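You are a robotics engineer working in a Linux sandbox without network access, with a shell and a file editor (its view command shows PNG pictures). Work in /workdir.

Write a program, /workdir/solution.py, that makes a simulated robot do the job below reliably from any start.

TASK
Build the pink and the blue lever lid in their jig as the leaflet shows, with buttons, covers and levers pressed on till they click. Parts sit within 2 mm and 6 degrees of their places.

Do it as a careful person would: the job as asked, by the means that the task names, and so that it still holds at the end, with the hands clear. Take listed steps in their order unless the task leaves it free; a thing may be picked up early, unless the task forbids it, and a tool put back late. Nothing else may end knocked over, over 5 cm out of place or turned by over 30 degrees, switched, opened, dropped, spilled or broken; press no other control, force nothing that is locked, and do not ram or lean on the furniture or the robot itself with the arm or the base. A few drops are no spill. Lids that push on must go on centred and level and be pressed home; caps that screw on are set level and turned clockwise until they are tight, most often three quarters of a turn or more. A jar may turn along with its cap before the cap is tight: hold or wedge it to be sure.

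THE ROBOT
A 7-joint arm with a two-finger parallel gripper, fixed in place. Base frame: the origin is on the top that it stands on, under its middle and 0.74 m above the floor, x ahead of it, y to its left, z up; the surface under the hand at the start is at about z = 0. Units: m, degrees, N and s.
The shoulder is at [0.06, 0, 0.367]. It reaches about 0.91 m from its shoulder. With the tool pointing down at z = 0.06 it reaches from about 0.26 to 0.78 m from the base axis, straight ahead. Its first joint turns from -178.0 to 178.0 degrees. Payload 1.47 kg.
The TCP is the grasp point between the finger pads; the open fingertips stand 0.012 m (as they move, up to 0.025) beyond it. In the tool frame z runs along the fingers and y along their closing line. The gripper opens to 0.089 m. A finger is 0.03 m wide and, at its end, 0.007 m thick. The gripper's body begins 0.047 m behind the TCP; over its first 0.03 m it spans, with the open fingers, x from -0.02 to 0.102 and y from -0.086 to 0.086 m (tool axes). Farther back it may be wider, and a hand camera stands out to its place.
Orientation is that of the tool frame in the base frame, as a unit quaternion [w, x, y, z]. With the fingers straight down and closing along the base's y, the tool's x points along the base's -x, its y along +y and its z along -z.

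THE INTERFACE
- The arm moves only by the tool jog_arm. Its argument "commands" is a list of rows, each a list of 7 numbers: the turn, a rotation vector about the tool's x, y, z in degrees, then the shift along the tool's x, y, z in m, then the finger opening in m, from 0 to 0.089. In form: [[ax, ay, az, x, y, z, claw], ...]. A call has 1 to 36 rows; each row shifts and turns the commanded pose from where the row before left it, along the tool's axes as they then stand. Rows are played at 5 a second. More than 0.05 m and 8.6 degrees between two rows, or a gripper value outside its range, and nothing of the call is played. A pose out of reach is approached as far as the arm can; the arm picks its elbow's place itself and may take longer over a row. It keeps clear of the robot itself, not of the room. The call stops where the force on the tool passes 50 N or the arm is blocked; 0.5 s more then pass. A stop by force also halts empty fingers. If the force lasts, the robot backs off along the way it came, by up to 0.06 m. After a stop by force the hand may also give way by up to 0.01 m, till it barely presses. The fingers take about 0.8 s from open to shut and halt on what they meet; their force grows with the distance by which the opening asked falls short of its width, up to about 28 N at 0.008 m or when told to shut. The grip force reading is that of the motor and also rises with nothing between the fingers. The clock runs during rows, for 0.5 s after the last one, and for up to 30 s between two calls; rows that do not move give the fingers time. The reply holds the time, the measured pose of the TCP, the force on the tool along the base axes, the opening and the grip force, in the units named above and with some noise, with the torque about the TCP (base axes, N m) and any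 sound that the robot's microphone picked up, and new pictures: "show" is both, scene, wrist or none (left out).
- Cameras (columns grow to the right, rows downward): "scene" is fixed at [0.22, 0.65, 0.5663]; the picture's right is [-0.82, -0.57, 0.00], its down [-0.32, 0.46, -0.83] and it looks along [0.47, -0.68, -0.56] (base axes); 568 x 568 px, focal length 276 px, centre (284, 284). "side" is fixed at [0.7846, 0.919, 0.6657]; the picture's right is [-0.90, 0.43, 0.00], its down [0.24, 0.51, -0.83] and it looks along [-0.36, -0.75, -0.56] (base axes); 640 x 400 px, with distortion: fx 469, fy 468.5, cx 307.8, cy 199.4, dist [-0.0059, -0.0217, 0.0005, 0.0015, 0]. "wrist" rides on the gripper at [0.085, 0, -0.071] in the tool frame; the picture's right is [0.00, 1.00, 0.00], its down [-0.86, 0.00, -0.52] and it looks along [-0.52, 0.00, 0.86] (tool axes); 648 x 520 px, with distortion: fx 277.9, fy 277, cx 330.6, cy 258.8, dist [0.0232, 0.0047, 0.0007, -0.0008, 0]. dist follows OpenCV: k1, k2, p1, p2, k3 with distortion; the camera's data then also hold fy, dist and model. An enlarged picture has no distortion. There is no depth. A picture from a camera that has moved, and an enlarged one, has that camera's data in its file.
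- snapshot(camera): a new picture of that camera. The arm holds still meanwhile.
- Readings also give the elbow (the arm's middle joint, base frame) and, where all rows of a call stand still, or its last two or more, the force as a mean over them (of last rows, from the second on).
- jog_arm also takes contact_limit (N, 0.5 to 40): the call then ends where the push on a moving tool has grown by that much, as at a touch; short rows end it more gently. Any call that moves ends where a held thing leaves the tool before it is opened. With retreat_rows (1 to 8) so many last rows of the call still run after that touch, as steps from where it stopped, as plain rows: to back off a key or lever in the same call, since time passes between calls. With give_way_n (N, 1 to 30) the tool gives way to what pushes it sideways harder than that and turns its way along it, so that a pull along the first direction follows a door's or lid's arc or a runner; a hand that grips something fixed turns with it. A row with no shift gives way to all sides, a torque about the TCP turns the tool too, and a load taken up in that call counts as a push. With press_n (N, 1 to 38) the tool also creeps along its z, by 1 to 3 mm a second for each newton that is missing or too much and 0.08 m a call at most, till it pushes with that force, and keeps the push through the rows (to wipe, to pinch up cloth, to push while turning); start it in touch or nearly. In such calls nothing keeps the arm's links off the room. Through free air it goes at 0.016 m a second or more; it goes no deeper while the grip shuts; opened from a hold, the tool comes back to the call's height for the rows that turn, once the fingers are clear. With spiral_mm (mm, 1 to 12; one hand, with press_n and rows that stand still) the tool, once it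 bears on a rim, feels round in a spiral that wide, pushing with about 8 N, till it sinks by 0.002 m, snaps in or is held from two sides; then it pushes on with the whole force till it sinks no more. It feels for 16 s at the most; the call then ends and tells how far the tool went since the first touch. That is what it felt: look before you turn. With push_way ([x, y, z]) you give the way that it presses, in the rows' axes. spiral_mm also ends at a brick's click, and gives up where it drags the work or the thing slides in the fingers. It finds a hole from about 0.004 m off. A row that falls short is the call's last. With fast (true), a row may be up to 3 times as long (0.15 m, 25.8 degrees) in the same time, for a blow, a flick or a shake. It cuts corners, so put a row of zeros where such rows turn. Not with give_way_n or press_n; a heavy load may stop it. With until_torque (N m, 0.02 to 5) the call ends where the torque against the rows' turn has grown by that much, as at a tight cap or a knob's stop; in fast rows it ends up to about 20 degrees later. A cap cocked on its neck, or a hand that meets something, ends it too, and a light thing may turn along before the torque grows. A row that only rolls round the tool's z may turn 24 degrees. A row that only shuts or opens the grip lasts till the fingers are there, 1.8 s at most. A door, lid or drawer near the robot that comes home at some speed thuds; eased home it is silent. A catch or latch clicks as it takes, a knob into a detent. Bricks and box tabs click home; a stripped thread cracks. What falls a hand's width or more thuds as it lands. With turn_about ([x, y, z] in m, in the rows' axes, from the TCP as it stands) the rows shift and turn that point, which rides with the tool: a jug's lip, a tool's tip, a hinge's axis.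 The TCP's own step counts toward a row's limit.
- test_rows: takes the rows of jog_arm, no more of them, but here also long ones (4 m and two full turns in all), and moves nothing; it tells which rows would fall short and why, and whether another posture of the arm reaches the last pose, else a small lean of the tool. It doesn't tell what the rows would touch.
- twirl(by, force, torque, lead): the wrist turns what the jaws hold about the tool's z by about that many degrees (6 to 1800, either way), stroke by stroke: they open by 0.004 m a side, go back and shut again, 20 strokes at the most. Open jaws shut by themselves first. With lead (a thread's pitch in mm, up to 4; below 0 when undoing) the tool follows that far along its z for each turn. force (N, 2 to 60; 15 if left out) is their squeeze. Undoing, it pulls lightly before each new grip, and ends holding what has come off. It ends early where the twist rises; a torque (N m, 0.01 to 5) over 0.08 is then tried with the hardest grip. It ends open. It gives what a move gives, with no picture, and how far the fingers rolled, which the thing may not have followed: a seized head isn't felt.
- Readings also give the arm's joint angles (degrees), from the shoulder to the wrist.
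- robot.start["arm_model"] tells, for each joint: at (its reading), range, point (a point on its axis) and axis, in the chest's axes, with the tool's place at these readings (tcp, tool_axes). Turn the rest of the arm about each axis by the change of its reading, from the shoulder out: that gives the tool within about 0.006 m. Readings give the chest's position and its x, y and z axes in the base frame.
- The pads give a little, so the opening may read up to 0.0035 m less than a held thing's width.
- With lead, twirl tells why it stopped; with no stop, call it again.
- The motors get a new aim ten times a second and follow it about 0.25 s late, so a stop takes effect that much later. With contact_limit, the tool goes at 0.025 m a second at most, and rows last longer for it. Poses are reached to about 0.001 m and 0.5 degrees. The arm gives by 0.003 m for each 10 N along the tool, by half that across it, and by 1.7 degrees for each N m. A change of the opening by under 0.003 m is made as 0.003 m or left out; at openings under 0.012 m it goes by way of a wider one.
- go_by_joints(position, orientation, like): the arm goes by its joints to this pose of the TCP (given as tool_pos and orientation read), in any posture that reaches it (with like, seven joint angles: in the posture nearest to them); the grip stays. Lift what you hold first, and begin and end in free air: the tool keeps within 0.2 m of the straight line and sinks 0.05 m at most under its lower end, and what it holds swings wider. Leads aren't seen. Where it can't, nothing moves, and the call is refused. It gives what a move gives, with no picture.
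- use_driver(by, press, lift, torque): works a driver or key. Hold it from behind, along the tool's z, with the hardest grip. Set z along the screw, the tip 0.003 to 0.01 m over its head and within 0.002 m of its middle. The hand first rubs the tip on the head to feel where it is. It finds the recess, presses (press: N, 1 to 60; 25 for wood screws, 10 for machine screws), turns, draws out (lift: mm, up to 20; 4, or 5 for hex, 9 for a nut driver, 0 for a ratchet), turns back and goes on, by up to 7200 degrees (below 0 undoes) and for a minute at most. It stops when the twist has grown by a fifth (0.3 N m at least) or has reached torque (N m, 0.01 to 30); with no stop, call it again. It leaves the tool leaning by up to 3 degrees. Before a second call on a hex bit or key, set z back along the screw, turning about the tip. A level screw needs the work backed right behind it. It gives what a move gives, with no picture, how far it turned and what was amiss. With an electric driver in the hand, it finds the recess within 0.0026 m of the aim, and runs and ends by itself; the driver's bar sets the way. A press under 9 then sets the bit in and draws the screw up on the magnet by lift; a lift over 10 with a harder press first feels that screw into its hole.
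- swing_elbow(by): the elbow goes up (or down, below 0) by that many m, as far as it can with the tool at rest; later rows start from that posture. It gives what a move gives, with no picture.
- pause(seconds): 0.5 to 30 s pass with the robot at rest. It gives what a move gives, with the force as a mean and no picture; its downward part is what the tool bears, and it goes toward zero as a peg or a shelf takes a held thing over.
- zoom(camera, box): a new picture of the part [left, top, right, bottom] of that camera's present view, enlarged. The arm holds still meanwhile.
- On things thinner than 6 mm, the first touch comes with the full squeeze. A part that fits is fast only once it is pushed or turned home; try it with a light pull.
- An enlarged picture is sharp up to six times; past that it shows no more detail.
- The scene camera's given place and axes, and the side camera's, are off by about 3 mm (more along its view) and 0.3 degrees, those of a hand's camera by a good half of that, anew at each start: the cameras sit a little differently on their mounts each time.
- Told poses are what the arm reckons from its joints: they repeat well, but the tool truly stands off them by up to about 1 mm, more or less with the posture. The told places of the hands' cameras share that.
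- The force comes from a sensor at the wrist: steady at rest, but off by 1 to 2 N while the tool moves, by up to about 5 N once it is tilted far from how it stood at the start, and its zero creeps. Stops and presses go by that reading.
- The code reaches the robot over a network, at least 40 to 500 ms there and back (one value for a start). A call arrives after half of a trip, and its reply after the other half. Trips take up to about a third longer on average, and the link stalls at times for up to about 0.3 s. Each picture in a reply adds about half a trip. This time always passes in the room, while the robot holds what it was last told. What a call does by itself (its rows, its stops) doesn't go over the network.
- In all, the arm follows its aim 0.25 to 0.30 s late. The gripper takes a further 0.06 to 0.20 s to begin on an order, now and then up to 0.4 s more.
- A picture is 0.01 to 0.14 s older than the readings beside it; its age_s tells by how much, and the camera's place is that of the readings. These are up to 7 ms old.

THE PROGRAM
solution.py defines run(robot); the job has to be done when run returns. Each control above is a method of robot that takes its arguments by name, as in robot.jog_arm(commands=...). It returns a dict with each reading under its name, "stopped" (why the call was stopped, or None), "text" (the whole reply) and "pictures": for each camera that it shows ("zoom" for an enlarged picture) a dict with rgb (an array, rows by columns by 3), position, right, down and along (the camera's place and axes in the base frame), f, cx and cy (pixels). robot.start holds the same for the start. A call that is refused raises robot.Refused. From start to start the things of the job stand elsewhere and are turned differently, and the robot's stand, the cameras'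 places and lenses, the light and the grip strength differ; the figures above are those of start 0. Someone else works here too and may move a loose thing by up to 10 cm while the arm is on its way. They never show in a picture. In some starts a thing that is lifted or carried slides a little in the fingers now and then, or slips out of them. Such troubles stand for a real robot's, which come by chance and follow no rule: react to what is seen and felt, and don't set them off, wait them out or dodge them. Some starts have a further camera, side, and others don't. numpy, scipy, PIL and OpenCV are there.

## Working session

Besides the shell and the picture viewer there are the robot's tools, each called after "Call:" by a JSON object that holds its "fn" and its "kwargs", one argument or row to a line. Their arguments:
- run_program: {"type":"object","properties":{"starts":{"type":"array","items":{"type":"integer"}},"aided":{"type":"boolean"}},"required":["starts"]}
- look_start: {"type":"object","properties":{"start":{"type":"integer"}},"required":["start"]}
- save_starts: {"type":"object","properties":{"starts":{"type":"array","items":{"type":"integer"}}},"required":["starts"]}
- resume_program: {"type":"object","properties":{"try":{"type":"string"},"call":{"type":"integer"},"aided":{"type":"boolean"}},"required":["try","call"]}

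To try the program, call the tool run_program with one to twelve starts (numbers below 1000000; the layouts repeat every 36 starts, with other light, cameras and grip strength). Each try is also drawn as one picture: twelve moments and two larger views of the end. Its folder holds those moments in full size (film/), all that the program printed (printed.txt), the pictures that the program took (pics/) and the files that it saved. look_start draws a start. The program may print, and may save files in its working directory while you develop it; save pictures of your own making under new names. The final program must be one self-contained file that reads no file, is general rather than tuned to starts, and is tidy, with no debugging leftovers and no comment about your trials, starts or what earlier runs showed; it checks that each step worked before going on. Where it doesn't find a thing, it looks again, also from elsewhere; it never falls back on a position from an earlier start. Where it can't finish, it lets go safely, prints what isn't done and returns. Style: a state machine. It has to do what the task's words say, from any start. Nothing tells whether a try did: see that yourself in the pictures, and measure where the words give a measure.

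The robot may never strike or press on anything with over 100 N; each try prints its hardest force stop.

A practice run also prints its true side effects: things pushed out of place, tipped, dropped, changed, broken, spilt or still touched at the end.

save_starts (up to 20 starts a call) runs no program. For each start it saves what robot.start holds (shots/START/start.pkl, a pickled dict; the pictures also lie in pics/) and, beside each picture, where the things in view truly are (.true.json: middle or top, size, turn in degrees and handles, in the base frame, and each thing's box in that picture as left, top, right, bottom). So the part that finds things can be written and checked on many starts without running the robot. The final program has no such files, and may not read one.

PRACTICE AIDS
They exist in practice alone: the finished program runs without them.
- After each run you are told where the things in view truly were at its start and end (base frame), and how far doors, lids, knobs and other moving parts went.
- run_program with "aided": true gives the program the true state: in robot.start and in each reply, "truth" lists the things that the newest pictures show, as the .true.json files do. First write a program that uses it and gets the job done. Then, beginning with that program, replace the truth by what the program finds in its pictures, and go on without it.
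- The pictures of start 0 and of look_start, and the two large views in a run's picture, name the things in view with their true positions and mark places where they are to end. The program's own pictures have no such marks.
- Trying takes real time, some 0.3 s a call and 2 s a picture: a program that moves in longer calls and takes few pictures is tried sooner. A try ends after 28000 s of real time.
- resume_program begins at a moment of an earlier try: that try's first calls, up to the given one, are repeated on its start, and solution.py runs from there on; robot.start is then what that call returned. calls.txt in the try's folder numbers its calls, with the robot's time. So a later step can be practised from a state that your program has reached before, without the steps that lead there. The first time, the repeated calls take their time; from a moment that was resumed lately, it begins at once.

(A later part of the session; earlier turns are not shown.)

```bash
cd /workdir/dev; cat src/d_arm.py src/e_finding.py
```

```text
# --------------------------------------------------------------------- arm

PIVOT = 60 * X
SHOULDER = PIVOT + 367 * Z
WRIST = -247 * Z  # in the tool's axes
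OPEN = 89


def polar(pose):
    """A hand pose as azimuth, radius, height, two leans and spin; at no spin the camera is outermost."""
    offset = place_of(pose) - PIVOT
    local = turned(Z, -heading_of(offset)) @ pose
    lean = swing(-Z, local[:3, 2])
    spin = heading_of((frame(turn=-lean) @ local)[:3, 0])
    return np.array([heading_of(offset), norm(offset[:2]), offset[2], lean[0], lean[1], spin])


def spin_of(pose):
    """The spin of a hand whose closing line is level."""
    return wrapped(heading_of(pose[:3, 1]) + 90 - heading_of(place_of(pose) - PIVOT))


def from_polar(azimuth, radius, height, roll, pitch, spin):
    return (frame(PIVOT + compass(azimuth) * radius + Z * height, Z * azimuth) @ frame(turn=(roll, pitch, 0))
            @ turned(Z, spin) @ turned(X, 180))


def sweep(start, goal, step=36):
    """The poses of an arc round the robot, close enough together for rows of a move."""
    first, last = polar(start), polar(goal)
    change = last - first
    length = norm([np.radians(change[0]) * max(first[1], last[1]), change[1], change[2]])
    angle = abs(change[0] + change[5]) + norm(change[3:5]) + abs(change[0]) * np.radians(norm(last[3:5]) + norm(change[3:5]))
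    count = int(max(1, np.ceil(length / step), np.ceil(angle / 8)))
    return [from_polar(*first + change * (k + 1) / count) for k in range(count)]


def line(start, goal, step=36):
    """The poses of a straight move."""
    change = inverse(start) @ goal
    shift, turn = place_of(change), turn_of(change)
    count = int(max(1, np.ceil(norm(shift) / step), np.ceil(norm(turn) / 8)))
    return [start @ frame(shift * (k + 1) / count, turn * (k + 1) / count) for k in range(count)]


def between(*stops):
    """The postures of straight moves by the joints from stop to stop."""
    return [joints for first, last in zip(stops, stops[1:])
            for joints in np.linspace(first, last, 2 + int((abs(last - first) * [4, 4, 3, 3, 2, 2, 1]).max() / 8))]


def raised(pose, by):
    return frame(Z * by) @ pose


def backed(pose, by):
    return pose @ frame(-Z * by)


def agree(first, second, shift, turn):
    change = inverse(first) @ second
    return norm(place_of(change)) < shift and norm(turn_of(change)) < turn


class Chain:
    """The arm's joints, from the model that the robot gives of itself."""

    def __init__(self, start, tool):
        model, chest = start["arm_model"], np.array(start["chest axes"])
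        self.zero, self.tool = np.array(model["at"]), tool
        self.low, self.high = np.array(model["range"]).T + [[6], [-6]]
        self.low[3], self.high[3] = 36, self.high[3] + 4  # the elbow may fold nearly shut, but not stretch out
        self.points = (np.array(model["point"]) @ chest + start["chest position"]) * 1000
        self.axes = unit(np.array(model["axis"]) @ chest)

    def forward(self, joints):
        """The tool's pose, and each joint's place and axis."""
        pose, points, axes = SAME, [], []
        for point, axis, angle in zip(self.points, self.axes, joints - self.zero):
            points.append(moved(pose, point))
            axes.append(pose[:3, :3] @ axis)
            step = turned(axis, angle)
            step[:3, 3] = point - step[:3, :3] @ point
            pose = pose @ step
        return pose @ self.tool, np.array(points), np.array(axes)

    def solve(self, goal, joints, rounds, ease=np.ones(7), slack=0):
        """The posture near this one that reaches the goal within the joints' ranges, or None."""
        for _ in range(rounds):
            pose, points, axes = self.forward(joints)
            twist = cv2.Rodrigues(goal[:3, :3] @ pose[:3, :3].T)[0].ravel()
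            error = np.r_[place_of(goal) - place_of(pose), 200 * twist]
            if norm(error) < 0.5:
                return joints if ((joints > self.low - slack) & (joints < self.high + slack)).all() else None
            effect = np.c_[np.cross(axes, place_of(pose) - points), 200 * axes].T * ease
            step = ease * np.degrees(effect.T @ np.linalg.solve(effect @ effect.T + 30 * np.eye(6), error))
            joints = joints + step / max(1, abs(step).max() / 20)
        return None

    def plain(self, goal):
        """The posture for a goal that keeps the elbow upright, or None."""
        azimuth, radius, *_, spin = polar(goal)
        guess = np.array([azimuth, radius / 10 - 15, 0, 200 - radius / 5, 0, radius / 12, -spin])
        return self.solve(goal, guess, 25, np.array([1, 1, 0.3, 1, 1, 1, 1]))

    def follow(self, poses, joints):
        """The postures in which the arm would pass the poses, or None."""
        postures, slack = [], np.maximum(joints - self.high, self.low - joints).clip(0) + 1
        for pose in poses:
            joints = self.solve(pose, joints, 8, slack=slack)
            if joints is None:
                return None
            postures.append(joints)
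        return postures

    def crossings(self, first, last):
        """Rows of postures that lead from one to another: straight by the joints, or with the hand kept to an arc."""
        yield np.linspace(first, last, 2 + int(abs(last - first)[0] / 70))
        arc = np.linspace(polar(self.forward(first)[0]), polar(self.forward(last)[0]), 5)
        stops = [self.solve(from_polar(*place), guess, 25) for place, guess in zip(arc, np.linspace(first, last, 5))]
        if all(stop is not None for stop in stops):
            yield stops

    def balls(self, joints):
        """Rows of (x, y, z, radius) that cover the arm from the upper arm to the wrist."""
        tool, points, axes = self.forward(joints)
        wrist = moved(tool, WRIST)
        links = ((points[1], points[2], 60), (points[3], points[5], 66), (points[5], wrist, 58),
                 (wrist, moved(tool, -160 * Z), 48), (points[3] - 45 * axes[3], points[3] + 45 * axes[3], 58))
        return np.vstack([np.c_[np.linspace(a, b, 6), np.full(6, radius)] for a, b, radius in links])


class Arm:
    """The robot's controls in millimetres. The aim is the pose that the robot was last told."""

    def __init__(self, robot):
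        self.robot = robot
        self.clicks = 0
        self.read(robot.start)
        self.aim, self.claw = self.pose, min(self.gap, OPEN)
        self.chain = Chain(robot.start, self.pose)

    def read(self, reply):
        turn = Rotation.from_quat(np.roll(reply["orientation"], -1)).as_rotvec(degrees=True)
        self.pose = frame(np.array(reply["tool_pos"]) * 1000, turn)
        self.joints = np.array(reply["joint angles"], float)
        self.gap = reply["finger_gap"] * 1000
        self.force = np.array(reply.get("mean force", reply["wrist_force"]), float)
        self.stopped = reply["stopped"]
        self.clicks += any(sound in str(reply.get("heard", "")) for sound in ("snap", "click"))
        trace(self, reply)  #dbg

    def play(self, poses, claw=None, **options):
        """Goes through the poses; False if the robot stopped on the way."""
        self.claw = self.claw if claw is None else claw
        for first in range(0, len(poses), 36):
            path = [self.aim, *poses[first:first + 36]]
            steps = [inverse(a) @ b for a, b in zip(path, path[1:])]
            rows = [[*turn_of(step).tolist(), *(place_of(step) / 1000).tolist(), self.claw / 1000] for step in steps]
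            self.read(self.robot.jog_arm(commands=rows, **options))
            self.aim = path[-1]
            if self.stopped:
                self.aim = self.pose.copy()
                if "contact_limit" in options:
                    way = unit(place_of(path[-1]) - place_of(path[0]))
                    self.aim = frame(way * (way @ (place_of(self.pose) - place_of(path[0])))) @ path[0]
                return False
        return True

    def go(self, goal, step=36, **options):
        """A straight move through free air, after which aim and pose have to agree."""
        arrived = self.play(line(self.aim, goal, step), **options)
        self.trim()
        return arrived

    def trim(self):
        """Draws the aim toward the pose, so that small errors in keeping track of it die away."""
        error = inverse(self.aim) @ self.pose
        share = 1 if norm(place_of(error)) > 2.5 else 0.12
        self.aim = self.aim @ frame(share * place_of(error), share * turn_of(error))

    def feel(self, goal, limit, step=3):
        """A slow straight move, slowest toward its end, that stops at a touch; True if it touched."""
        poses = [self.aim, *line(self.aim, goal, step)]
        near = max(0, len(poses) - 1 - round(6 / step))
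        return not self.play(poses[1:near + 1] + line(poses[near], goal, step / 2), contact_limit=limit)

    def centre(self, goal, within, point=(0, 0, 0)):
        """Overdrives the aim sideways till this point of the hand, whose joints stick a little, stands as at the goal."""
        for _ in range(4):
            error = (moved(goal, point) - moved(self.pose, point)) * (1, 1, 0)
            if norm(error) > within:
                self.play([frame(0.7 * error) @ self.aim])

    def rub(self, depth, radius):
        """Bears down and goes round a small circle, so that what is held slips off a rim."""
        low = raised(self.aim, -depth)
        self.play([low, *(frame(radius * way) @ low for way in compass(np.arange(0, 361, 45))), low])

    def grip(self, claw):
        self.play([self.aim], claw)

    def rest(self):
        self.read(self.robot.pause(seconds=0.5))

    def take_posture(self, joints):
        """Goes straight by the joints; where the robot declines that, the hand takes the same way by rows."""
        goal = self.chain.forward(joints)[0]
        turn = np.roll(Rotation.from_matrix(goal[:3, :3]).as_quat(), 1)
        try:
            self.read(self.robot.go_by_joints(position=(place_of(goal) / 1000).tolist(), orientation=turn.tolist(),
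                                              like=joints.tolist()))
        except self.robot.Refused:
            note('REFUSED', joints)  #dbg
            stops = [self.aim, *(self.chain.forward(posture)[0] for posture in between(self.joints, joints)[1:])]
            return self.play([pose for a, b in zip(stops, stops[1:]) for pose in line(a, b)])
        self.aim = self.pose if self.stopped else goal
        return not self.stopped
# ----------------------------------------------------------------- finding

def find_leaflet(views):
    """Tries every place and heading for a sheet that is brighter than what lies round it."""
    up = unit(np.array([0, -149, 266]))
    corners = [Y * 95 + X * x + up * s for x, s in ((-210, 0), (210, 0), (210, 305), (-210, 305))]
    border = strokes(zip(corners, np.roll(corners, -1, 0)), 50)
    outward = 16 * np.cross(border[:, 3:], np.cross(X, up))
    grid = np.array(list(product(range(-300, 900, 20), range(-800, 800, 20), [0])))
    places = grid[abs(norm(grid - PIVOT, axis=1) - 580) < 280]
    headings = np.arange(0, 360, 5)
    scores = np.zeros((len(headings), len(places)))
    for view in views:
        bright = cv2.blur(cv2.morphologyEx(view.rgb.min(-1), cv2.MORPH_CLOSE, np.ones((3, 3))), (3, 3)) / np.float32(80)
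        for row, heading in zip(scores, headings):
            facing = (view.eye - places) @ compass(heading + 90) > 0
            probes = places[facing, None] + moved(turned(Z, heading), border[:, :3] + [outward, -outward])[:, None]
            if facing.any():
                outer, inner = (cv2.remap(bright, view.project(side).astype(np.float32), None, cv2.INTER_LINEAR,
                                          borderValue=np.nan) for side in probes)
                row[facing] += np.nan_to_num(np.clip(inner - outer, -1, 1)).mean(1)
    row, column = np.unravel_index(scores.argmax(), scores.shape)
    away = (PIVOT - places[column]) @ compass(headings[row] + 90) < 0
    pose = frame(places[column], Z * (headings[row] + 180 * away))
    return fit(LEAFLET, pose, views, (12, 12, 0, 0, 0, 3))


def lying(shape, turn, heading, place):
    """The pose in which the shape, turned so, lies on the bench with its middle over the place."""
    pose = turned(Z, heading) @ frame(turn=turn)
    return frame([*(place - moved(pose, shape.middle))[:2], -moved(pose, shape.corners)[:, 2].min()]) @ pose


Match = namedtuple("Match", "pose area share shown")


class Patch:
    """The part of a view round one spot that is not bench top, at about a pixel to the millimetre."""

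    def __init__(self, view, spot, clear, size):
        self.view, self.bench = view, clear
        rows, columns = np.nonzero(spot)
        self.place = view.on_level(np.array([columns.mean(), rows.mean()]), 8)
        self.zoom = min(1, 1.3 / view.scale(self.place), 200 / size / view.scale(self.place))
        self.unit = self.zoom * view.scale(self.place)
        rim = size * view.scale(self.place)
        self.corner = np.array([columns.min(), rows.min()]) - rim
        self.size = np.int32((np.array([np.ptp(columns), np.ptp(rows)]) + 2 * rim) * self.zoom)
        self.clear, self.spot = self.cut(clear), self.cut(spot)
        self.covered = self.cut(view.covered) * self.clear

    def cut(self, picture):
        shift = np.c_[np.eye(2), -self.corner] * self.zoom
        return cv2.warpAffine(cv2.blur(np.float32(picture), (round(1 / self.zoom),) * 2), shift, tuple(self.size))

    def evidence(self, colour):
        """Above zero where a pixel speaks for a thing of this colour, below where it speaks against one."""
        return self.covered * (1.2 * self.cut(self.view.colours[colour]) + 0.8) - self.clear

    def match(self, shape, pose, evidence, slide=True):
        """The pose slid to where its silhouette gathers most evidence."""
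        outlines = [(outline - self.corner) * self.zoom for outline in self.view.outlines(shape, pose)]
        low, high = np.floor(np.vstack(outlines).min(0)), np.ceil(np.vstack(outlines).max(0))
        if (high - low >= self.size - 1).any():
            return Match(pose, 0, 0, 0)
        mask = np.float32(painted([outline - low for outline in outlines], np.int32(high - low + 1)))
        sums = cv2.matchTemplate(evidence, mask, cv2.TM_CCORR)
        if slide:
            sums *= cv2.matchTemplate(self.spot, mask, cv2.TM_CCORR) > 0.3 * min(mask.sum(), self.spot.sum())
            x, y = cv2.minMaxLoc(sums)[3]
            middle = moved(pose, shape.middle)
            pose = frame(self.view.on_level(self.view.project(middle) + ((x, y) - low) / self.zoom, middle[2]) - middle) @ pose
        else:
            x, y = np.int32(low.clip(0, np.array(sums.shape[::-1]) - 1))
        shown = (self.clear[y:y + mask.shape[0], x:x + mask.shape[1]] * mask).sum() / mask.sum()
        return Match(pose, sums[y, x] / self.unit ** 2, sums[y, x] / mask.sum() / max(shown, 0.5), shown)

    def guesses(self, kind):
        """For each way in which a kind can lie: its colour, the evidence for it and its matches, the best first."""
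        colour = max(kind.colours, key=lambda name: (self.evidence(name) * self.spot).sum())
        evidence = self.evidence(colour)
        if (evidence.clip(0) * self.spot).sum() < 0.12 * (kind.shape.radius * self.unit) ** 2:
            return
        groups = []
        for turn in kind.lies:
            level = max(np.abs(turn)) in (0, 180)
            count = 1 if kind.is_round and level else 12 if kind.shape.radius < 12 else 36 if kind.name != "jig" else 72
            groups.append([self.match(kind.shape, lying(kind.shape, turn, heading, self.place), evidence)
                           for heading in np.arange(count) * 360 / count])
        for matches in [sum(groups, [])] if kind.name == "spring" else groups:
            yield colour, evidence, sorted(matches, key=lambda match: -match.area)

    def refined(self, kind, match, evidence, screens):
        """A match's pose fitted to the picture's details, and the match for that pose."""
        if kind.name == "spring":
            return fit_coil(self.view, moved(match.pose, SPRING.middle), self.bench), match
        level = kind.is_round and abs(match.pose[2, 2]) > 0.99
        turn, loose = 0 if level else 8 if kind.shape.radius < 100 else 3, kind.name == "lever"
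        found = fit(kind.shape, match.pose, [self.view], (1.5, 1.5, 5 * loose, 2 * loose, 6 * loose, turn), screens,
                    axes=turned(Z, heading_of(match.pose[:3, 0])))
        return found, self.match(kind.shape, found.pose, evidence, slide=False)


def support_of(shape, pose, view, screens, blur, zone=None):
    """The share of the shape's visible edges, or of those in a zone, that have an edge of the picture within the blur."""
    points, normals = sight_lines(view, shape, pose, screens)
    if zone:
        inside = zone.distance(moved(inverse(pose), points)) < 0
        points, normals = points[inside], normals[inside]
    if len(points) < 5:
        return 0
    scale = view.scale(points)
    offsets, weights = view.edges_near(view.project(points), normals, 3 * blur * np.median(scale))
    return (weights * np.exp(-0.5 * (offsets / scale[:, None] / blur) ** 2)).max(1).mean()


def pointed(cover, view):
    """A cover's pose, or that pose turned by half: whichever has pointer and open end where the view shows them."""
    return max((cover.pose, cover.pose @ turned(Z, 180)), key=lambda pose: support_of(COVER, pose, view, (), 0.8, SLOT_ENDS))


def fit_coil(view, place, bench):
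    """How a spring stands or lies near the place. The support tells how like its wire the picture is there."""
    scale = view.scale(place)
    zoom = min(1.5, 4 / scale)
    corner, fine = view.project(place) - 17 * scale, scale * zoom
    half = int(12.5 * fine)
    wire = np.float32(view.contrasts[..., 0] + 0.3 * view.contrasts[..., 1].clip(0)) * bench
    wire = cv2.warpAffine(cv2.GaussianBlur(wire, (0, 0), 0.4 / zoom), np.c_[np.eye(2), -corner] * zoom, (int(34 * fine),) * 2)
    fits = []
    for (tilt, heading), roll in product([(0, 0), *product([90], range(0, 180, 5))], range(0, 360, 30)):
        pose = lying(SPRING, Y * tilt, heading, place) @ turned(Z, roll)
        middle = moved(pose, SPRING.middle)
        pixels = (view.project(moved(pose, COIL)) - view.project(middle)) * zoom + half
        drawn = cv2.polylines(np.zeros((2 * half, 2 * half), np.uint8), [np.int32(8 * pixels)], False, 255,
                              max(1, round(0.9 * fine)), cv2.LINE_AA, 3)
        drawn = cv2.GaussianBlur(np.float32(drawn), (0, 0), 0.2 * fine + 0.3)
        _, likeness, _, offset = cv2.minMaxLoc(cv2.matchTemplate(wire, drawn, cv2.TM_CCOEFF_NORMED))
        shift = view.on_level(corner + np.add(offset, half) / zoom, middle[2]) - middle
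        fits.append(Fit(frame(shift) @ pose, likeness - 0.48 - 0.03 * (tilt > 0), 0))
    return max(fits, key=lambda found: found.support)


def explain(patch, kinds, screens):
    """The thing that accounts best for the patch, or None."""
    view, ranked = patch.view, [(0, None)]
    guesses = [(kind, *guess) for kind in kinds for guess in patch.guesses(kind)]
    most = max([1, *(matches[0].area for *_, matches in guesses if matches[0].share > 0.3)])
    for kind, colour, evidence, matches in guesses:
        least, share = max(0.75 * most, 0.8 * matches[0].area, 1), 0.22 if kind.name == "spring" else 0.35
        matches = [match for match in matches if match.area > least and match.share > share - 0.05]
        matches.sort(key=lambda match: -support_of(kind.shape, match.pose, view, screens, 1.2))
        for match in matches[:1 if kind.is_round else 3]:
            found, match = patch.refined(kind, match, evidence, screens)
            if match.share > share and found.support > (0.3 if kind.name == "lever" else 0.15):
                weight = min(view.scale(patch.place), 4) * match.shown ** 3
                merit = match.area / most + found.support + 0.12 * (tilt_of(found.pose) < 40)
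                ranked.append((merit, Thing(kind.name, kind.shape, found.pose, colour=colour, weight=weight)))
                ranked[-1][1].info = (round(match.area), round(float(match.share), 2), round(float(match.shown), 2), round(float(found.support), 2))  #dbg
    top, best = max(ranked, key=lambda pair: pair[0])
    for merit, thing in ranked[1:]:
        if thing.name == best.name and abs(tilt_of(thing.pose) - tilt_of(best.pose)) > 45 and merit > top - 0.3:
            best.rivals.append(thing.pose)
    return best


def bench_pixels(view, screens, bench):
    """The pixels that look at the bench top past the screens, and not too flatly."""
    places = view.on_level(np.stack(np.meshgrid(*map(np.arange, view.size)), -1), 0)
    on_bench = (BENCH.distance(moved(inverse(bench), places)) < 0) & (norm(places - view.eye, axis=-1) < 3 * view.eye[2])
    hidden = cv2.dilate(np.uint8(view.silhouette([*view.screens, *screens], 1.5)), disc(1.5 * view.bench_scale))
    return on_bench & (hidden == 0)


def sightings(view, kinds, screens, clear):
    """The things of these kinds that lie in the clear pixels, and the places of doubtful spots."""
    scale = view.bench_scale
    left = cv2.morphologyEx(np.uint8((view.covered > 0.5) & clear), cv2.MORPH_CLOSE, disc(scale))
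    radii = [kind.shape.radius for kind in kinds]
    things, doubts = [], []
    while True:
        left = cv2.morphologyEx(left, cv2.MORPH_OPEN, disc(1.3 * scale))
        count, labels, stats, _ = cv2.connectedComponentsWithStats(left)
        if count < 2 or stats[1:, 4].max() < (0.8 * min(radii) * scale) ** 2:
            return things, doubts
        spot = labels == 1 + stats[1:, 4].argmax()
        patch = Patch(view, spot, clear, 1.5 * max(radii))
        thing = explain(patch, kinds, [*screens, *things])
        taken = view.silhouette([thing], 1) if thing else spot
        if not (taken & spot).any():
            thing, taken = None, spot
        if thing and view.frames(thing.corners).mean() > 0.9:
            things.append(thing)
        else:
            doubts.append(thing.middle if thing else patch.place)
        clear = clear & ~taken
        left[taken] = 0


def fit_held(part, view, hand, pivot):
    """Where a held part is: as it was taken, or else slid down between the fingers."""
    axes, turn = turned(Z, heading_of(hand[:3, 1]) - 90), 0.7 * (not KINDS[part.name].is_round)
    sag = 1 if np.ptp(part.shape.corners[:, 1]) > 40 else 0  # only a wide part's size in the picture tells its height well
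    found = fit(part.shape, part.pose, [view], (0.4, 0.4, sag, 0.5, 2, turn), axes=axes, pivot=pivot)
    for drop in (3, 8, 13, 18):
        if found.support < 0.42:
            slid = fit(part.shape, raised(part.pose, -drop), [view], (0.4, 0.4, 2.5, 0.5, 5, turn), axes=axes, pivot=pivot)
            found = slid if slid.support > found.support + 0.07 else found
    return found


def fit_lie(part, views, screens):
    """How a part lies: as it seemed to or like one of its rivals, whichever both views bear out."""
    fits = [fit(part.shape, pose, views, (1.5, 1.5, 0, 0, 0, 8), screens) for pose in (part.pose, *part.rivals)]
    note('  lies', *(f'{show(f.pose)} {f.support:.2f};' for f in fits))  #dbg
    return max(fits, key=lambda found: found.support).pose


def fit_lever(lever, views, screens):
    """How a lever lies: on any of its faces, flat on the bench or else propped up on something."""
    heading, ray = heading_of(lever.pose[:3, 0]), views[0].eye - lever.middle
    ranked = []
    for turn, rise in product(KINDS["lever"].lies, (0, 6, 13)):
        height = moved(lying(LEVER, turn, 0, 0 * Z), LEVER.middle)[2] + rise
        pose = raised(lying(LEVER, turn, heading, lever.middle + ray / ray[2] * (height - lever.middle[2])), rise)
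        spread = (3, 3, 3, 6, 8, 3) if rise else (3, 3, 0.4, 0.5, 0.5, 3)
        found = fit(LEVER, pose, views, spread, screens, axes=turned(Z, heading))
        sunk = max(0, -1.5 - moved(found.pose, LEVER.corners)[:, 2].min())
        ranked.append((found.support + 0.04 * (not rise) - 0.05 * sunk, found.pose))
    note('  stereo', *(f'{show(p)} {s:.2f};' for s, p in sorted(ranked, key=lambda pair: -pair[0])[:1]), np.round([100 * s for s, p in ranked]))  #dbg
    return max(ranked, key=lambda pair: pair[0])[1]


def label_contrast(jig, views):
    """By how much the label at the jig's +x is redder than the other one."""
    lines = [moved(jig, spaced((x - 23, 46, 12), (x + 23, 46, 12), 2)) for x in (55, -55)]
    pink, blue = (np.median([cv2.remap(view.tones[..., 0], np.float32([view.project(line)]), None, cv2.INTER_LINEAR)
                             for view in views]) for line in lines)
    return pink - blue


def tint_of(view, thing):
    """How bright and creamy a pale thing looks against the bench."""
    _, bright, blue = np.median(view.contrasts[view.silhouette([thing])], 0)
    return bright - 10 * blue
```

```bash
cd /workdir/dev; cat src/f_moving.py src/g_scouting.py
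```

```text
# ------------------------------------------------------------------ moving

class Trouble(Exception):
    """A step did not go as it should."""


class NoWay(Trouble):
    """There is no free way to a pose; nothing has moved."""


class Room:
    """The things that are known to be there: those that stay, and those that lie loose on the bench."""

    def __init__(self):
        self.table = Thing("table", TABLE, SAME, 0)
        self.stand = Thing("stand", STAND, SAME, 4)
        self.fixed = [self.table, self.stand, Thing("pole", POLE, frame((-100, 163, 0)), 5)]
        self.loose = []

    def named(self, name):
        return [thing for thing in self.loose if thing.name == name]

    def screens(self, *but):
        return [thing for thing in self.fixed if thing not in but and thing.name not in ("table", "walls")]

    def clearance(self, balls, but=()):
        """How far the balls are from the things, beyond their margins; 40 at most."""
        points, radii = balls[:, :3], balls[:, 3]
        middle = points.mean(0)
        reach = (norm(points - middle, axis=1) + radii).max()
        least = 40
        for thing in self.fixed + self.loose:
            limit = thing.shape.radius + thing.margin + least
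            if thing not in but and norm(thing.middle - middle) < limit + reach:
                local = moved(inverse(thing.pose), points)
                near = thing.shape.bounds.distance(local) - radii < thing.margin + least
                if near.any():
                    least = min(least, (thing.shape.distance(local[near]) - radii[near]).min() - thing.margin)
        return least


class Pilot:
    """Plans and makes the moves that keep clear of the room. The load is a thing whose pose is that in the hand."""
    TOP = 330

    def __init__(self, arm, room):
        self.arm, self.room = arm, room
        self.load = None

    def hand_clearance(self, pose, gap, but=(), load=None):
        balls = hand_balls(round(gap))
        if load:
            balls = np.vstack([balls, np.c_[load.corners, np.zeros(len(load.shape.corners))]])
        return self.room.clearance(np.c_[moved(pose, balls[:, :3]), balls[:, 3]], but)

    def arm_clearance(self, joints):
        return self.room.clearance(self.arm.chain.balls(joints), [self.room.stand])

    def reaches(self, *poses):
        postures = (self.arm.chain.plain(pose) for pose in poses)
        return all(joints is not None and abs(joints[6]) < 162 and self.arm_clearance(joints) > 3 for joints in postures)

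    def passable(self, postures, gap, berth):
        """Whether the way is free; toward its ends the hand may come closer to things than the berth."""
        least = min(0, self.arm_clearance(postures[0]) - 3)
        if any(self.arm_clearance(joints) < least for joints in postures):
            return False
        poses = [self.arm.chain.forward(joints)[0] for joints in postures]
        gone = np.r_[0, np.cumsum(norm(np.diff(place_of(np.array(poses)), axis=0), axis=1))]
        first, last = (self.hand_clearance(pose, gap, load=self.load) - 1.5 for pose in (poses[0], poses[-1]))
        needs = np.minimum(berth, np.minimum(first + 0.1 * gone, last + 0.1 * (gone[-1] - gone)))
        return all(self.hand_clearance(pose, gap, load=self.load) >= need for pose, need in zip(poses, needs))

    def route(self, goal, gap):
        """The lowest way to the goal, as poses that lead up, postures that lead across and poses that lead down."""
        chain, aim = self.arm.chain, self.arm.aim
        ends, step = (polar(aim), polar(goal)), 20 if self.load else 36
        if (abs(ends[1] - ends[0]) < [10, 120, 120, 20, 20, 45]).all():
            postures = chain.follow([aim, *line(aim, goal, 12)], self.arm.joints)
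            if postures and self.passable(postures, gap, 12):
                return line(aim, goal, step), [], []
        level = max(ends[0][2], ends[1][2], 75)
        heights = [*sorted({min(level + rise, max(level, self.TOP)) for rise in (0, 30, 70, 130, 330)}), 150]
        rings = (0, 999), (300, 580), (390, 400), (280, 290)
        for berth, height, (near, far), upright in product((12, 2), heights, rings, (False, True)):
            first, last = (from_polar(azimuth, np.clip(radius, near, far), height, *np.array(lean) * (not upright), spin)
                           for azimuth, radius, _, *lean, spin in ends)
            up = chain.follow([aim, *sweep(aim, first, 18)], self.arm.joints)
            posture = chain.plain(last) if up else None
            down = posture is not None and chain.follow(sweep(last, goal, 18), posture)
            for stops in chain.crossings(up[-1], posture) if down else ():
                if self.passable(up + between(*stops) + down, gap, berth):
                    return sweep(aim, first, step), stops[1:], sweep(last, goal, step)
        raise NoWay("there is no free way for the arm")

    def travel(self, goal, claw=None):
        """Goes to the goal, with the fingers at this opening."""
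        arm = self.arm
        up, across, down = self.route(goal, max(arm.gap, claw or 0))
        up = [] if claw in (None, arm.claw) and agree(arm.aim, up[-1], 1, 1) else up
        arrived = arm.play(up, claw) and all(arm.take_posture(joints) for joints in across)
        if not (arrived and (agree(arm.aim, goal, 1, 1) or arm.play(down))):
            raise Trouble(f"a move ended early ({arm.stopped})")
        arm.trim()

    def try_travel(self, goal, claw=None):
        """Goes to the goal if there is a way, and tells whether there was."""
        try:
            if not self.reaches(goal):
                return False
            self.travel(goal, claw)
        except NoWay:
            return False
        return True


class Eye:
    """The hand's camera."""

    def __init__(self, robot, arm):
        self.robot, self.arm = robot, arm
        self.plain = View(robot.start["pictures"]["wrist"])
        self.mount = inverse(arm.pose) @ self.plain.pose

    def preview(self, pose):
        """The plain view's geometry with the hand in this pose."""
        self.plain.pose = pose @ self.mount
        return self.plain

    def take(self, window):
        """An enlarged picture of the window, taken at rest."""
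        self.arm.rest()
        picture = self.robot.zoom(camera="wrist", box=[int(side) for side in window])["pictures"]["zoom"]
        hand = Thing("hand", hand_shape(round(self.arm.gap)), self.arm.pose)
        view = View(picture, self.arm.pose @ self.mount, [hand])
        keep(view, self.arm)  #dbg
        return view

    def look(self, points):
        """A picture that just holds the points."""
        plain = self.preview(self.arm.pose)
        pixels = plain.project(points.reshape(-1, 3))
        size = plain.size * np.clip((np.ptp(pixels, axis=0) / plain.size).max(), 1 / 6, 0.98)
        corner = np.clip((pixels.min(0) + pixels.max(0) - size) / 2, 1, plain.size - size - 1)
        return self.take([*corner, *(corner + size)])

    def look_round(self, place, radius):
        return self.look(place + radius * compass(np.arange(0, 360, 30)))
# ---------------------------------------------------------------- scouting

Outlook = namedtuple("Outlook", "pose window shown")
SURE = 0.5  # the weight from which a sighting is trusted


class Scout:
    """Looks over the bench and keeps the room's list of loose things up to date."""
    WINDOWS = {300: (168, 20, 492, 280), 210: (116, 2, 544, 345)}  # by the hand's height

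    def __init__(self, pilot, eye, leaflet):
        self.pilot, self.room, self.eye, self.leaflet = pilot, pilot.room, eye, leaflet
        self.kinds = [JIG_KIND]
        grid = moved(leaflet.pose, np.array(list(product(range(-570, 571, 30), range(-70, 621, 30), [0]))))
        free = (LEAFLET.distance(moved(inverse(leaflet.pose), grid)) > 12) & (STAND.distance(grid + 85 * Z) > 0)
        self.spots = grid[free & (norm(grid - PIVOT, axis=1) < 850)]
        self.outlooks = list(self.find_outlooks())

    def find_outlooks(self):
        azimuths = heading_of(self.spots.mean(0) - PIVOT) + np.arange(-105, 106, 15)
        for azimuth, radius, height, spin in product(azimuths, (230, 300, 380, 470, 560, 650), self.WINDOWS,
                                                     (0, -80, 80, -150, 150)):
            pose, window = from_polar(azimuth, radius, height, 0, 0, spin), self.WINDOWS[height]
            view = self.eye.preview(pose)
            pixels = view.project(self.spots)
            shown = ((pixels > np.add(window[:2], 14)) & (pixels < (window[2] - 14, min(window[3] - 14, 290)))).all(1)
            if shown.any() and self.pilot.hand_clearance(pose, OPEN) > 12:
                shown[shown] = view.shows(self.spots[shown] + 4 * Z, self.room.screens())
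                yield Outlook(pose, window, shown)

    def search(self, found=None, focus=None):
        """Looks from one outlook after another, first round the focus, till found() holds, and tells whether it does.

        With nothing to be found, it looks till it has covered the bench.
        """
        weights = np.ones(len(self.spots))
        if focus is not None:
            weights = 0.03 + np.exp(-norm((self.spots - focus)[:, :2], axis=1) / 90)
        for thing in self.room.loose:  # so that what is seen now counts for more
            thing.weight = min(thing.weight, 1)
        outlooks, pictures, checked = list(self.outlooks), 0, []
        while outlooks and pictures < 24:
            here = polar(self.pilot.arm.aim)
            efforts = 1 + abs(np.array([polar(outlook.pose) for outlook in outlooks]) - here) @ [0.01, 0, 0, 0, 0, 0.001]
            gains = np.array([weights[outlook.shown].sum() for outlook in outlooks])
            if found() if found else gains.max() < 20:
                break
            outlook = outlooks.pop((gains / efforts).argmax())
            if not self.pilot.try_travel(outlook.pose, OPEN):
                continue
            pictures += 1
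            _, doubts = self.register(self.eye.take(outlook.window))
            weights[outlook.shown] *= 0.02
            for doubt in doubts[:3]:
                known = any(thing.stands_over(doubt) and thing.weight > SURE for thing in self.room.loose)
                if not (known or found and found()) and sum(norm(doubt - place) < 25 for place in checked) < 2:
                    checked.append(doubt)
                    self.register(self.eye.look_round(doubt, 40 + max(kind.shape.radius for kind in self.kinds)))
        return found and found()

    def visit(self, part):
        """Goes to a near outlook that shows as much as may be of the part against the bench."""
        def drawback(pose):
            view = self.eye.preview(pose)
            behind = moved(inverse(self.leaflet.pose), view.on_level(view.project(points), 0))
            shown = view.shows(points, self.room.screens()) & (BENCH.distance(behind) < 0)
            return norm(view.eye - part.middle) - 600 * shown.mean()
        points = moved(part.pose, part.shape.bounds.corners) + 8 * CUBE * (1, 1, 0)
        near = norm(self.spots - part.middle, axis=1).argsort()[:4]
        poses = [outlook.pose for outlook in self.outlooks if outlook.shown[near].any()]
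        if not any(self.pilot.try_travel(pose, OPEN) for pose in sorted(poses, key=drawback)):
            self.room.loose.remove(part)
            raise NoWay("there is no place to look at it from")

    def register(self, view):
        """Takes in what the view shows; gives the things seen and the doubtful places."""
        leaflet = self.leaflet
        found = fit(LEAFLET, leaflet.pose, [view.stencil], (7, 5, 0, 0, 0, 0.8), self.room.screens(leaflet), axes=leaflet.pose)
        if found.seen * view.bench_scale > 300 and found.support > 0.55:
            leaflet.pose, leaflet.margin = found.pose, 2.5
        screens = self.room.screens()
        clear = bench_pixels(view, screens, leaflet.pose)
        things, doubts = sightings(view, self.kinds, screens, clear)
        known = [old for old in self.room.loose if not self.is_gone(old, view, clear)]
        fresh = []
        for thing in things:
            same = [old for old in known if old.overlaps(thing)]
            if thing.name == "cover" and tilt_of(thing.pose) < 40:
                thing.pose = pointed(thing, view)
            if thing.name == "lever":
                thing.tints = [tint_of(view, thing), *(tint for old in same for tint in old.tints)]
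            if all(thing.weight > 0.7 * old.weight for old in same):
                known = [old for old in known if old not in same]
                fresh.append(thing)
        self.room.loose = known + fresh
        note('  seen', *(f'{t.name} {t.colour} {show(t.pose)} {t.info} w{t.weight:.1f}{"" if t in fresh else " (old)"};' for t in things), 'doubts', *(d[:2].round() for d in doubts))  #dbg
        return things, doubts

    def examine(self, part):
        """The part as a close look from here shows it, or None."""
        self.room.loose.remove(part)
        view = self.eye.look_round(part.middle, part.shape.radius + 38)
        things = [thing for thing in self.register(view)[0] if thing in self.room.loose
                  and (thing.name, thing.colour) == (part.name, part.colour)]
        found = min(things, key=lambda thing: norm(thing.middle - part.middle), default=None) or self.follow(part, view)
        if found:
            found.examined, found.weight = True, max(found.weight, 1)
            found.tints += part.tints * found.stands_over(part.middle)
            if found.name == "lever" or found.rivals:
                self.look_again(found, view)
        return found

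    def follow(self, part, view):
        """The part where its edges show near its last place, though its colour does not; or None."""
        found = fit(part.shape, part.pose, [view], (2, 2, 0, 0, 0, 3), self.room.screens())
        note('  follow', show(found.pose), '%.2f' % found.support)  #dbg
        part = replace(part, pose=found.pose, tints=[], rivals=[])
        mistaken = [thing for thing in self.room.loose if thing.overlaps(part)]
        if found.support < (0.45 if mistaken else 0.35):
            return None
        self.room.loose = [part, *(thing for thing in self.room.loose if thing not in mistaken)]
        return part

    def look_again(self, part, view):
        """Settles with a second view, from the side, how a part lies."""
        start, is_lever = self.pilot.arm.aim, part.name == "lever"
        across = unit(np.cross(part.pose[:3, 0], Z)) if is_lever else start[:3, 1]
        poses = [frame(across * side + Z * rise) @ start for rise in (10, 40) for side in (70, -70, 45, -45)]
        if any(self.pilot.hand_clearance(pose, self.pilot.arm.gap) > 10 and self.eye.preview(pose).frames(part.corners).all()
               and self.pilot.try_travel(pose) for pose in poses):
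            views = [view, self.eye.look_round(part.middle, part.shape.radius + 25)]
            part.pose = (fit_lever if is_lever else fit_lie)(part, views, self.room.screens())
            self.pilot.travel(start)

    @staticmethod
    def is_gone(thing, view, clear):
        """Whether the view shows bare bench where the thing was."""
        if not view.frames(thing.corners).all():
            return False
        pixels = view.silhouette([thing])
        return clear[pixels].mean() > 0.7 and view.covered[pixels & clear].mean() < 0.15
```

```bash
cd /workdir/dev; cat src/h_holding.py
```

```text
# ----------------------------------------------------------------- holding

# Where the pads take a part, its width there, how far the fingertips reach below that point, and the closing lines,
# all in the part's axes. A part is built in with its first grip; the others are for moving it or turning it over.
# A grip is of no use for turning a part over that is more askew in the hand than the limit. Pads and part give by
# so much at most.
Grip = namedtuple("Grip", "centre width reach lines cost limit give", defaults=[180, 3.8])
ALL_ROUND = range(0, 360, 10)
RADII = compass(ALL_ROUND)
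DIAGONALS = unit(np.vstack([RADII + Z, RADII - Z]))
GRIPS = {"valve": [Grip(34 * Z, 7, 10, RADII, 0), Grip(41 * Z, 7, 5, RADII, 8), Grip(1.6 * Z, 35, 3, RADII, 12, give=7)],
         "seal": [Grip(7.5 * Z, 14, 3, RADII, 0, 135), Grip(1.5 * Z, 34, 8, RADII, 8, 135, 22)],
         "stopper": [Grip(18 * Z, 51, 6, RADII, 0)],
         "spring": [Grip(10 * Z, 12.5, 4, RADII, 0), Grip(8 * Z, 16.5, 3, (Z, -Z), 10), Grip(8 * Z, 19, 3, DIAGONALS, 14)],
         "button": [Grip(5.5 * Z, 14, 3, RADII, 0), Grip(5.5 * Z, 11, 3, (Z, -Z), 8), Grip(5.5 * Z, 17.2, 3, DIAGONALS, 14)],
         "cover": [Grip(15 * Z, 60, 5, RADII[abs(RADII[:, 1]) > 0.7], 0)],
         "lever": [Grip(4.6 * Z - 27 * X, 17.8, 2.2, (Y, -Y), 0, 100), Grip(2 * Z + 8.3 * X, 3.2, 0.5, (Z, -Z), 0),
                   Grip(2 * Z + 8.3 * X, 14, 2, (Y, -Y), 9, 100), Grip(2 * Z, 65.8, 5, (X, -X), 14)]}
HOVER = 60
# The rounds in which holds are sought: the usual ones, those between them, and those near an edge of the pads.
# Each has a turn of the closing lines, the hand's leans and the part's inset on the pads.
LEANS = np.array([0, 14, -14, 28, -28, 40, 50, 56])
ROUNDS = [*((skew, np.minimum(LEANS + skew * np.sign(LEANS), 57), None) for skew in (0, 5, -2.5, 2.5)),
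          *((skew, (4, -4), inset) for inset in (8, 22, 3.5, 26.5) for skew in (0, 5))]

# The hand's pose on the part, the part's pose in the hand, and the opening with which the fingers come down.
Hold = namedtuple("Hold", "pose held grip opening cost")
# The hand's lean and roll as it sets a part down, and the tilt at which the part will lie, if that can be told.
Turnover = namedtuple("Turnover", "lean roll tilt cost")


def hand_turn(heading, lean, roll=0):
    """The hand pointing down with its closing line along the heading; a lean above zero lifts the camera."""
    return turned(Z, heading + 90) @ turned(X, 180 + roll) @ turned(Y, lean)


def hand_at(point, heading, lean, gap, reach, inset=None):
    """The pose in which the pads meet at the point, with their lowest corner so far below it and by the inset beside it."""
    sine, cosine = np.sin(np.radians(abs(lean))), np.cos(np.radians(lean))
    inset = inset or (min(15, reach / 2 / sine) if lean else 15)
    pad = (np.sign(lean) * (inset - 15), 0, fingertip(gap) - (reach - inset * sine) / cosine)
    return frame(point) @ hand_turn(heading, lean) @ frame(np.negative(pad))


def askew(held):
    """By how much a part's axis is off that of the hand."""
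    return 180 - tilt_of(held)


@lru_cache(None)
def hand_leans(gap):
    """The leans in which a part can be set down; for each the way up in the hand's axes and the hand's lowest height."""
    leans, balls = np.arange(-50, 56), hand_balls(gap)
    ups = np.array([hand_turn(0, lean)[2, :3] for lean in leans])
    return leans, ups, (balls[:, :3] @ ups.T - balls[:, 3:]).min(0) - 1


def turnover(part, held, gap):
    """How to set a part that rolls down so that it drops and rocks little, and comes to lie as upright as may be."""
    leans, ups, lowest = hand_leans(round(gap))
    drops = ((moved(held, part.shape.corners) @ ups.T).min(0) - lowest).clip(0)
    tilts, lies = np.degrees(np.arccos((ups @ held[:3, 2]).clip(-1, 1))), np.array(KINDS[part.name].lies)[:, 1]
    ends = lies[abs(tilts[:, None] - lies).argmin(1)]
    costs = drops + np.minimum((tilts - ends) ** 2 / 64, 25) + ends ** 2 / 400 + abs(leans) / 1000
    if part.name == "seal":  # stood on its rim, it tips toward its hub
        costs += 3 * (tilts - 76).clip(0)
    return Turnover(leans[costs.argmin()], 0, ends[costs.argmin()], costs.min())


def flat_turnover(held):
    """The same for a flat part. If it is held by its faces, it is stood on its edge and tipped toward its back."""
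    if abs(held[1, 2]) > 0.7:
        return Turnover(np.degrees(np.arctan(held[2, 0] / held[0, 0])), -40 * np.sign(held[1, 2]), None, 0)
    upright = np.degrees(np.arctan2(held[0, 2], -held[2, 2]))
    lean = np.clip(upright, -50 if upright < -85 else -33, 55)
    return Turnover(lean, 0, 0 if abs(lean - upright) < 20 else None, 0)


def is_roomy(pose):
    """Whether the wrist is far enough from the shoulder for small moves to all sides."""
    return norm(moved(pose, WRIST) - SHOULDER) > 232


class Planner:
    """Chooses how to take parts and how to put them down."""

    def __init__(self, pilot):
        self.pilot, self.room = pilot, pilot.room

    def wrist_effort(self, pose):
        """The cost of turning the hand from where it is to this pose, and of coming near the end of its spin."""
        spin, aim = spin_of(pose), self.pilot.arm.aim
        return abs(spin - spin_of(aim)) / 90 + abs(pose[2, 0] - aim[2, 0]) + max(0, abs(spin) - 120) / 40

    def rough_holds(self, part, shunned, skew, leans, inset):
        """The ways to take the part, heeding nothing else in the room."""
        lies = [part.pose]
        if part.name == "spring" and tilt_of(part.pose) > 45:  # either of its ends may become its top
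            lies.append(part.pose @ frame(2 * SPRING.middle, 180 * X))
        for grip, lie in product(GRIPS[part.name], lies):
            centre = moved(lie, grip.centre)
            for axis in grip.lines @ (lie @ turned(Z, skew * (len(grip.lines) > 2)))[:3, :3].T:
                if abs(axis[2]) > (0.13 if KINDS[part.name].is_round else 0.55):
                    continue
                levelled = frame(centre, swing(axis, unit(axis * (1, 1, 0)))) @ frame(-centre) @ lie
                for lean, (spare, rise) in product(leans, ((14, 0), (7, 0), (7, 2))):
                    pose = hand_at(centre + Z * rise, heading_of(axis), lean, grip.width, min(grip.reach, centre[2] - 2), inset)
                    if norm(moved(pose, WRIST) - SHOULDER) > 722:
                        continue
                    held = inverse(pose) @ levelled
                    cost = (0.1 * abs(lean) + 0.2 * askew(held) + (14 - spare) / 3 + rise + self.wrist_effort(pose)
                            + grip.cost + 25 * (askew(held) > grip.limit) + 14 * sum(agree(pose, bad, 25, 25) for bad in shunned))
                    if KINDS[part.name].rolls and tilt_of(part.pose) > 45:
                        cost += turnover(part, held, grip.width).cost
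                    yield Hold(pose, held, grip, grip.width + spare, cost)

    def clearance(self, hold, part, but):
        """The least clearance of the hand on its way down to the part."""
        pads = moved(inverse(hold.held), hand_balls(round(hold.opening))[:, :3])
        fingers = moved(inverse(hold.held), hand_balls(round(hold.grip.width) + 3)[:, :3])
        if min(part.shape.distance(pads).min(), part.shape.distance(fingers).min()) < 0.3:
            return -1
        but = [part, self.room.table, *but]
        least = self.pilot.hand_clearance(hold.pose, hold.grip.width, but)
        for back in (0, 20, 40, HOVER):
            if least > 0:
                least = min(least, self.pilot.hand_clearance(backed(hold.pose, back), hold.opening, but))
        return least

    def holds(self, part, shunned=(), but=()):
        """The free holds within the arm's reach, the best first. A tight fit adds to a hold's cost."""
        for ways in ROUNDS:
            rough, waiting = sorted(self.rough_holds(part, shunned, *ways), key=lambda hold: -hold.cost), []
            while rough or waiting:
                if waiting and not (rough and rough[-1].cost < waiting[-1].cost):
                    hold = waiting.pop()
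                    if self.pilot.reaches(hold.pose, backed(hold.pose, HOVER)):
                        yield hold
                else:
                    hold = rough.pop()
                    clearance = self.clearance(hold, part, but)
                    if clearance > 0:
                        waiting.append(hold._replace(cost=hold.cost + max(0, 6 - clearance)))
                        waiting.sort(key=lambda hold: -hold.cost)

    def placing(self, name, held, seat):
        """The part's pose, turned about its axis if it is round, in which the hand can bring it to its seat, or None."""
        gap = GRIPS[name][0].width + 7
        seats = [seat @ turned(Z, spin) for spin in (ALL_ROUND if KINDS[name].is_round else [0])]
        for seat in sorted(seats, key=lambda seat: self.wrist_effort(seat @ inverse(held))):
            poses = [raised(seat @ inverse(held), by) for by in (1, 25, 55)]
            if (all(is_roomy(pose) and self.pilot.hand_clearance(pose, gap) > 0 for pose in poses)
                    and self.pilot.reaches(*poses)):
                return seat
        return None

    def plan(self, part, seat, shunned, keen):
        """A hold, and whether it lets the part go straight to its seat; else it has to be set down and taken anew.

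        When keen, an awkward hold that leads to the seat is preferred to setting the part down.
        """
        best, tried = None, []
        for hold in self.holds(part, shunned):
            best = best or hold
            if seat is None or hold.cost > best.cost + (16 if keen else 7):
                break
            if hold.grip is GRIPS[part.name][0] and askew(hold.held) < (36 if keen else 20):
                key = hold.held[:3, 2] if KINDS[part.name].is_round else hold.held[:3, :3]
                if not any(np.allclose(key, old, atol=0.02) for old in tried):
                    tried.append(key)
                    if self.placing(part.name, hold.held, seat) is not None:
                        return hold, True
        return best, False

    def pressing(self, part, point):
        """The pose in which the shut fingers touch this point of the part from above."""
        headings = ALL_ROUND if KINDS[part.name].is_round else heading_of(part.pose[:3, 0]) + np.array([0, 180])
        for lean in (0, 8, 16, 24):
            poses = [hand_at(moved(part.pose, point), heading, sign * lean, 0, 0) for heading in headings for sign in (1, -1)]
            for pose in sorted(poses, key=self.wrist_effort):
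                if is_roomy(pose) and self.pilot.reaches(pose, raised(pose, 35)):
                    return pose
        raise NoWay("the hand cannot get at it to press it")

    def blocker(self, part):
        """A loose part without which this one could be taken, or None."""
        near = [thing for thing in self.room.loose if thing is not part and thing.name in GRIPS
                and norm(thing.middle - part.middle) < 150]
        near.sort(key=lambda thing: norm(thing.middle - part.middle))
        return next((thing for thing in near if next(self.holds(part, but=[thing]), None)), None)

    def resting(self, load, gap, spots, seat):
        """The pose in which to set the load down: if it may be, one from where it goes to its seat or turns upright."""
        way = turnover(load, load.pose, gap) if KINDS[load.name].rolls else flat_turnover(load.pose)
        note('  way', way)  #dbg
        poses = []
        for pose in islice(self.restings(load, gap, spots, way), 24):
            if seat is None or way.tilt is None:
                return pose
            put = replace(load, pose=pose @ load.pose)
            lie, axis = (Y * way.tilt, put.pose[:3, 2]) if way.tilt else (KINDS[put.name].lies[0], put.pose[:3, 0])
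            put.pose = lying(put.shape, lie, heading_of(axis), put.middle)
            hold, direct = self.plan(put, seat, (), True)
            if direct or way.tilt and hold and turnover(put, hold.held, hold.grip.width).tilt < way.tilt:
                return pose
            poses.append(pose)
        if not poses:
            raise Trouble("there is no room to set it down")
        return poses[0]

    def restings(self, load, gap, spots, way):
        """Poses that set the load on a free spot in this way."""
        spots, balls = spots[abs(norm(spots - PIVOT, axis=1) - 450) < 150], hand_balls(round(gap))
        used = []
        for spot in sorted(spots, key=lambda spot: norm(spot - place_of(self.pilot.arm.aim))):
            ball = np.array([[*(spot + 10 * Z), load.shape.radius + 40]])
            if all(norm(spot - old) > 70 for old in used) and self.room.clearance(ball, [self.room.table]) > 0:
                used.append(spot)
                for spin in sorted((-90, 90, -45, 45), key=lambda spin: (-abs(spin), abs(spin - spin_of(self.pilot.arm.aim)))):
                    turn = hand_turn(heading_of(spot - PIVOT) + spin - 90, way.lean, way.roll)
                    low = min(moved(turn, load.corners)[:, 2].min(), (moved(turn, balls[:, :3])[:, 2] - balls[:, 3]).min() - 1)
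                    pose = frame((spot - moved(turn, load.middle)) * (1, 1, 0) - Z * low) @ turn
                    if (all(self.pilot.hand_clearance(backed(pose, back), gap + 12, [self.room.table]) > 8 for back in (0, HOVER))
                            and self.pilot.reaches(pose, backed(pose, HOVER))):
                        yield pose
```

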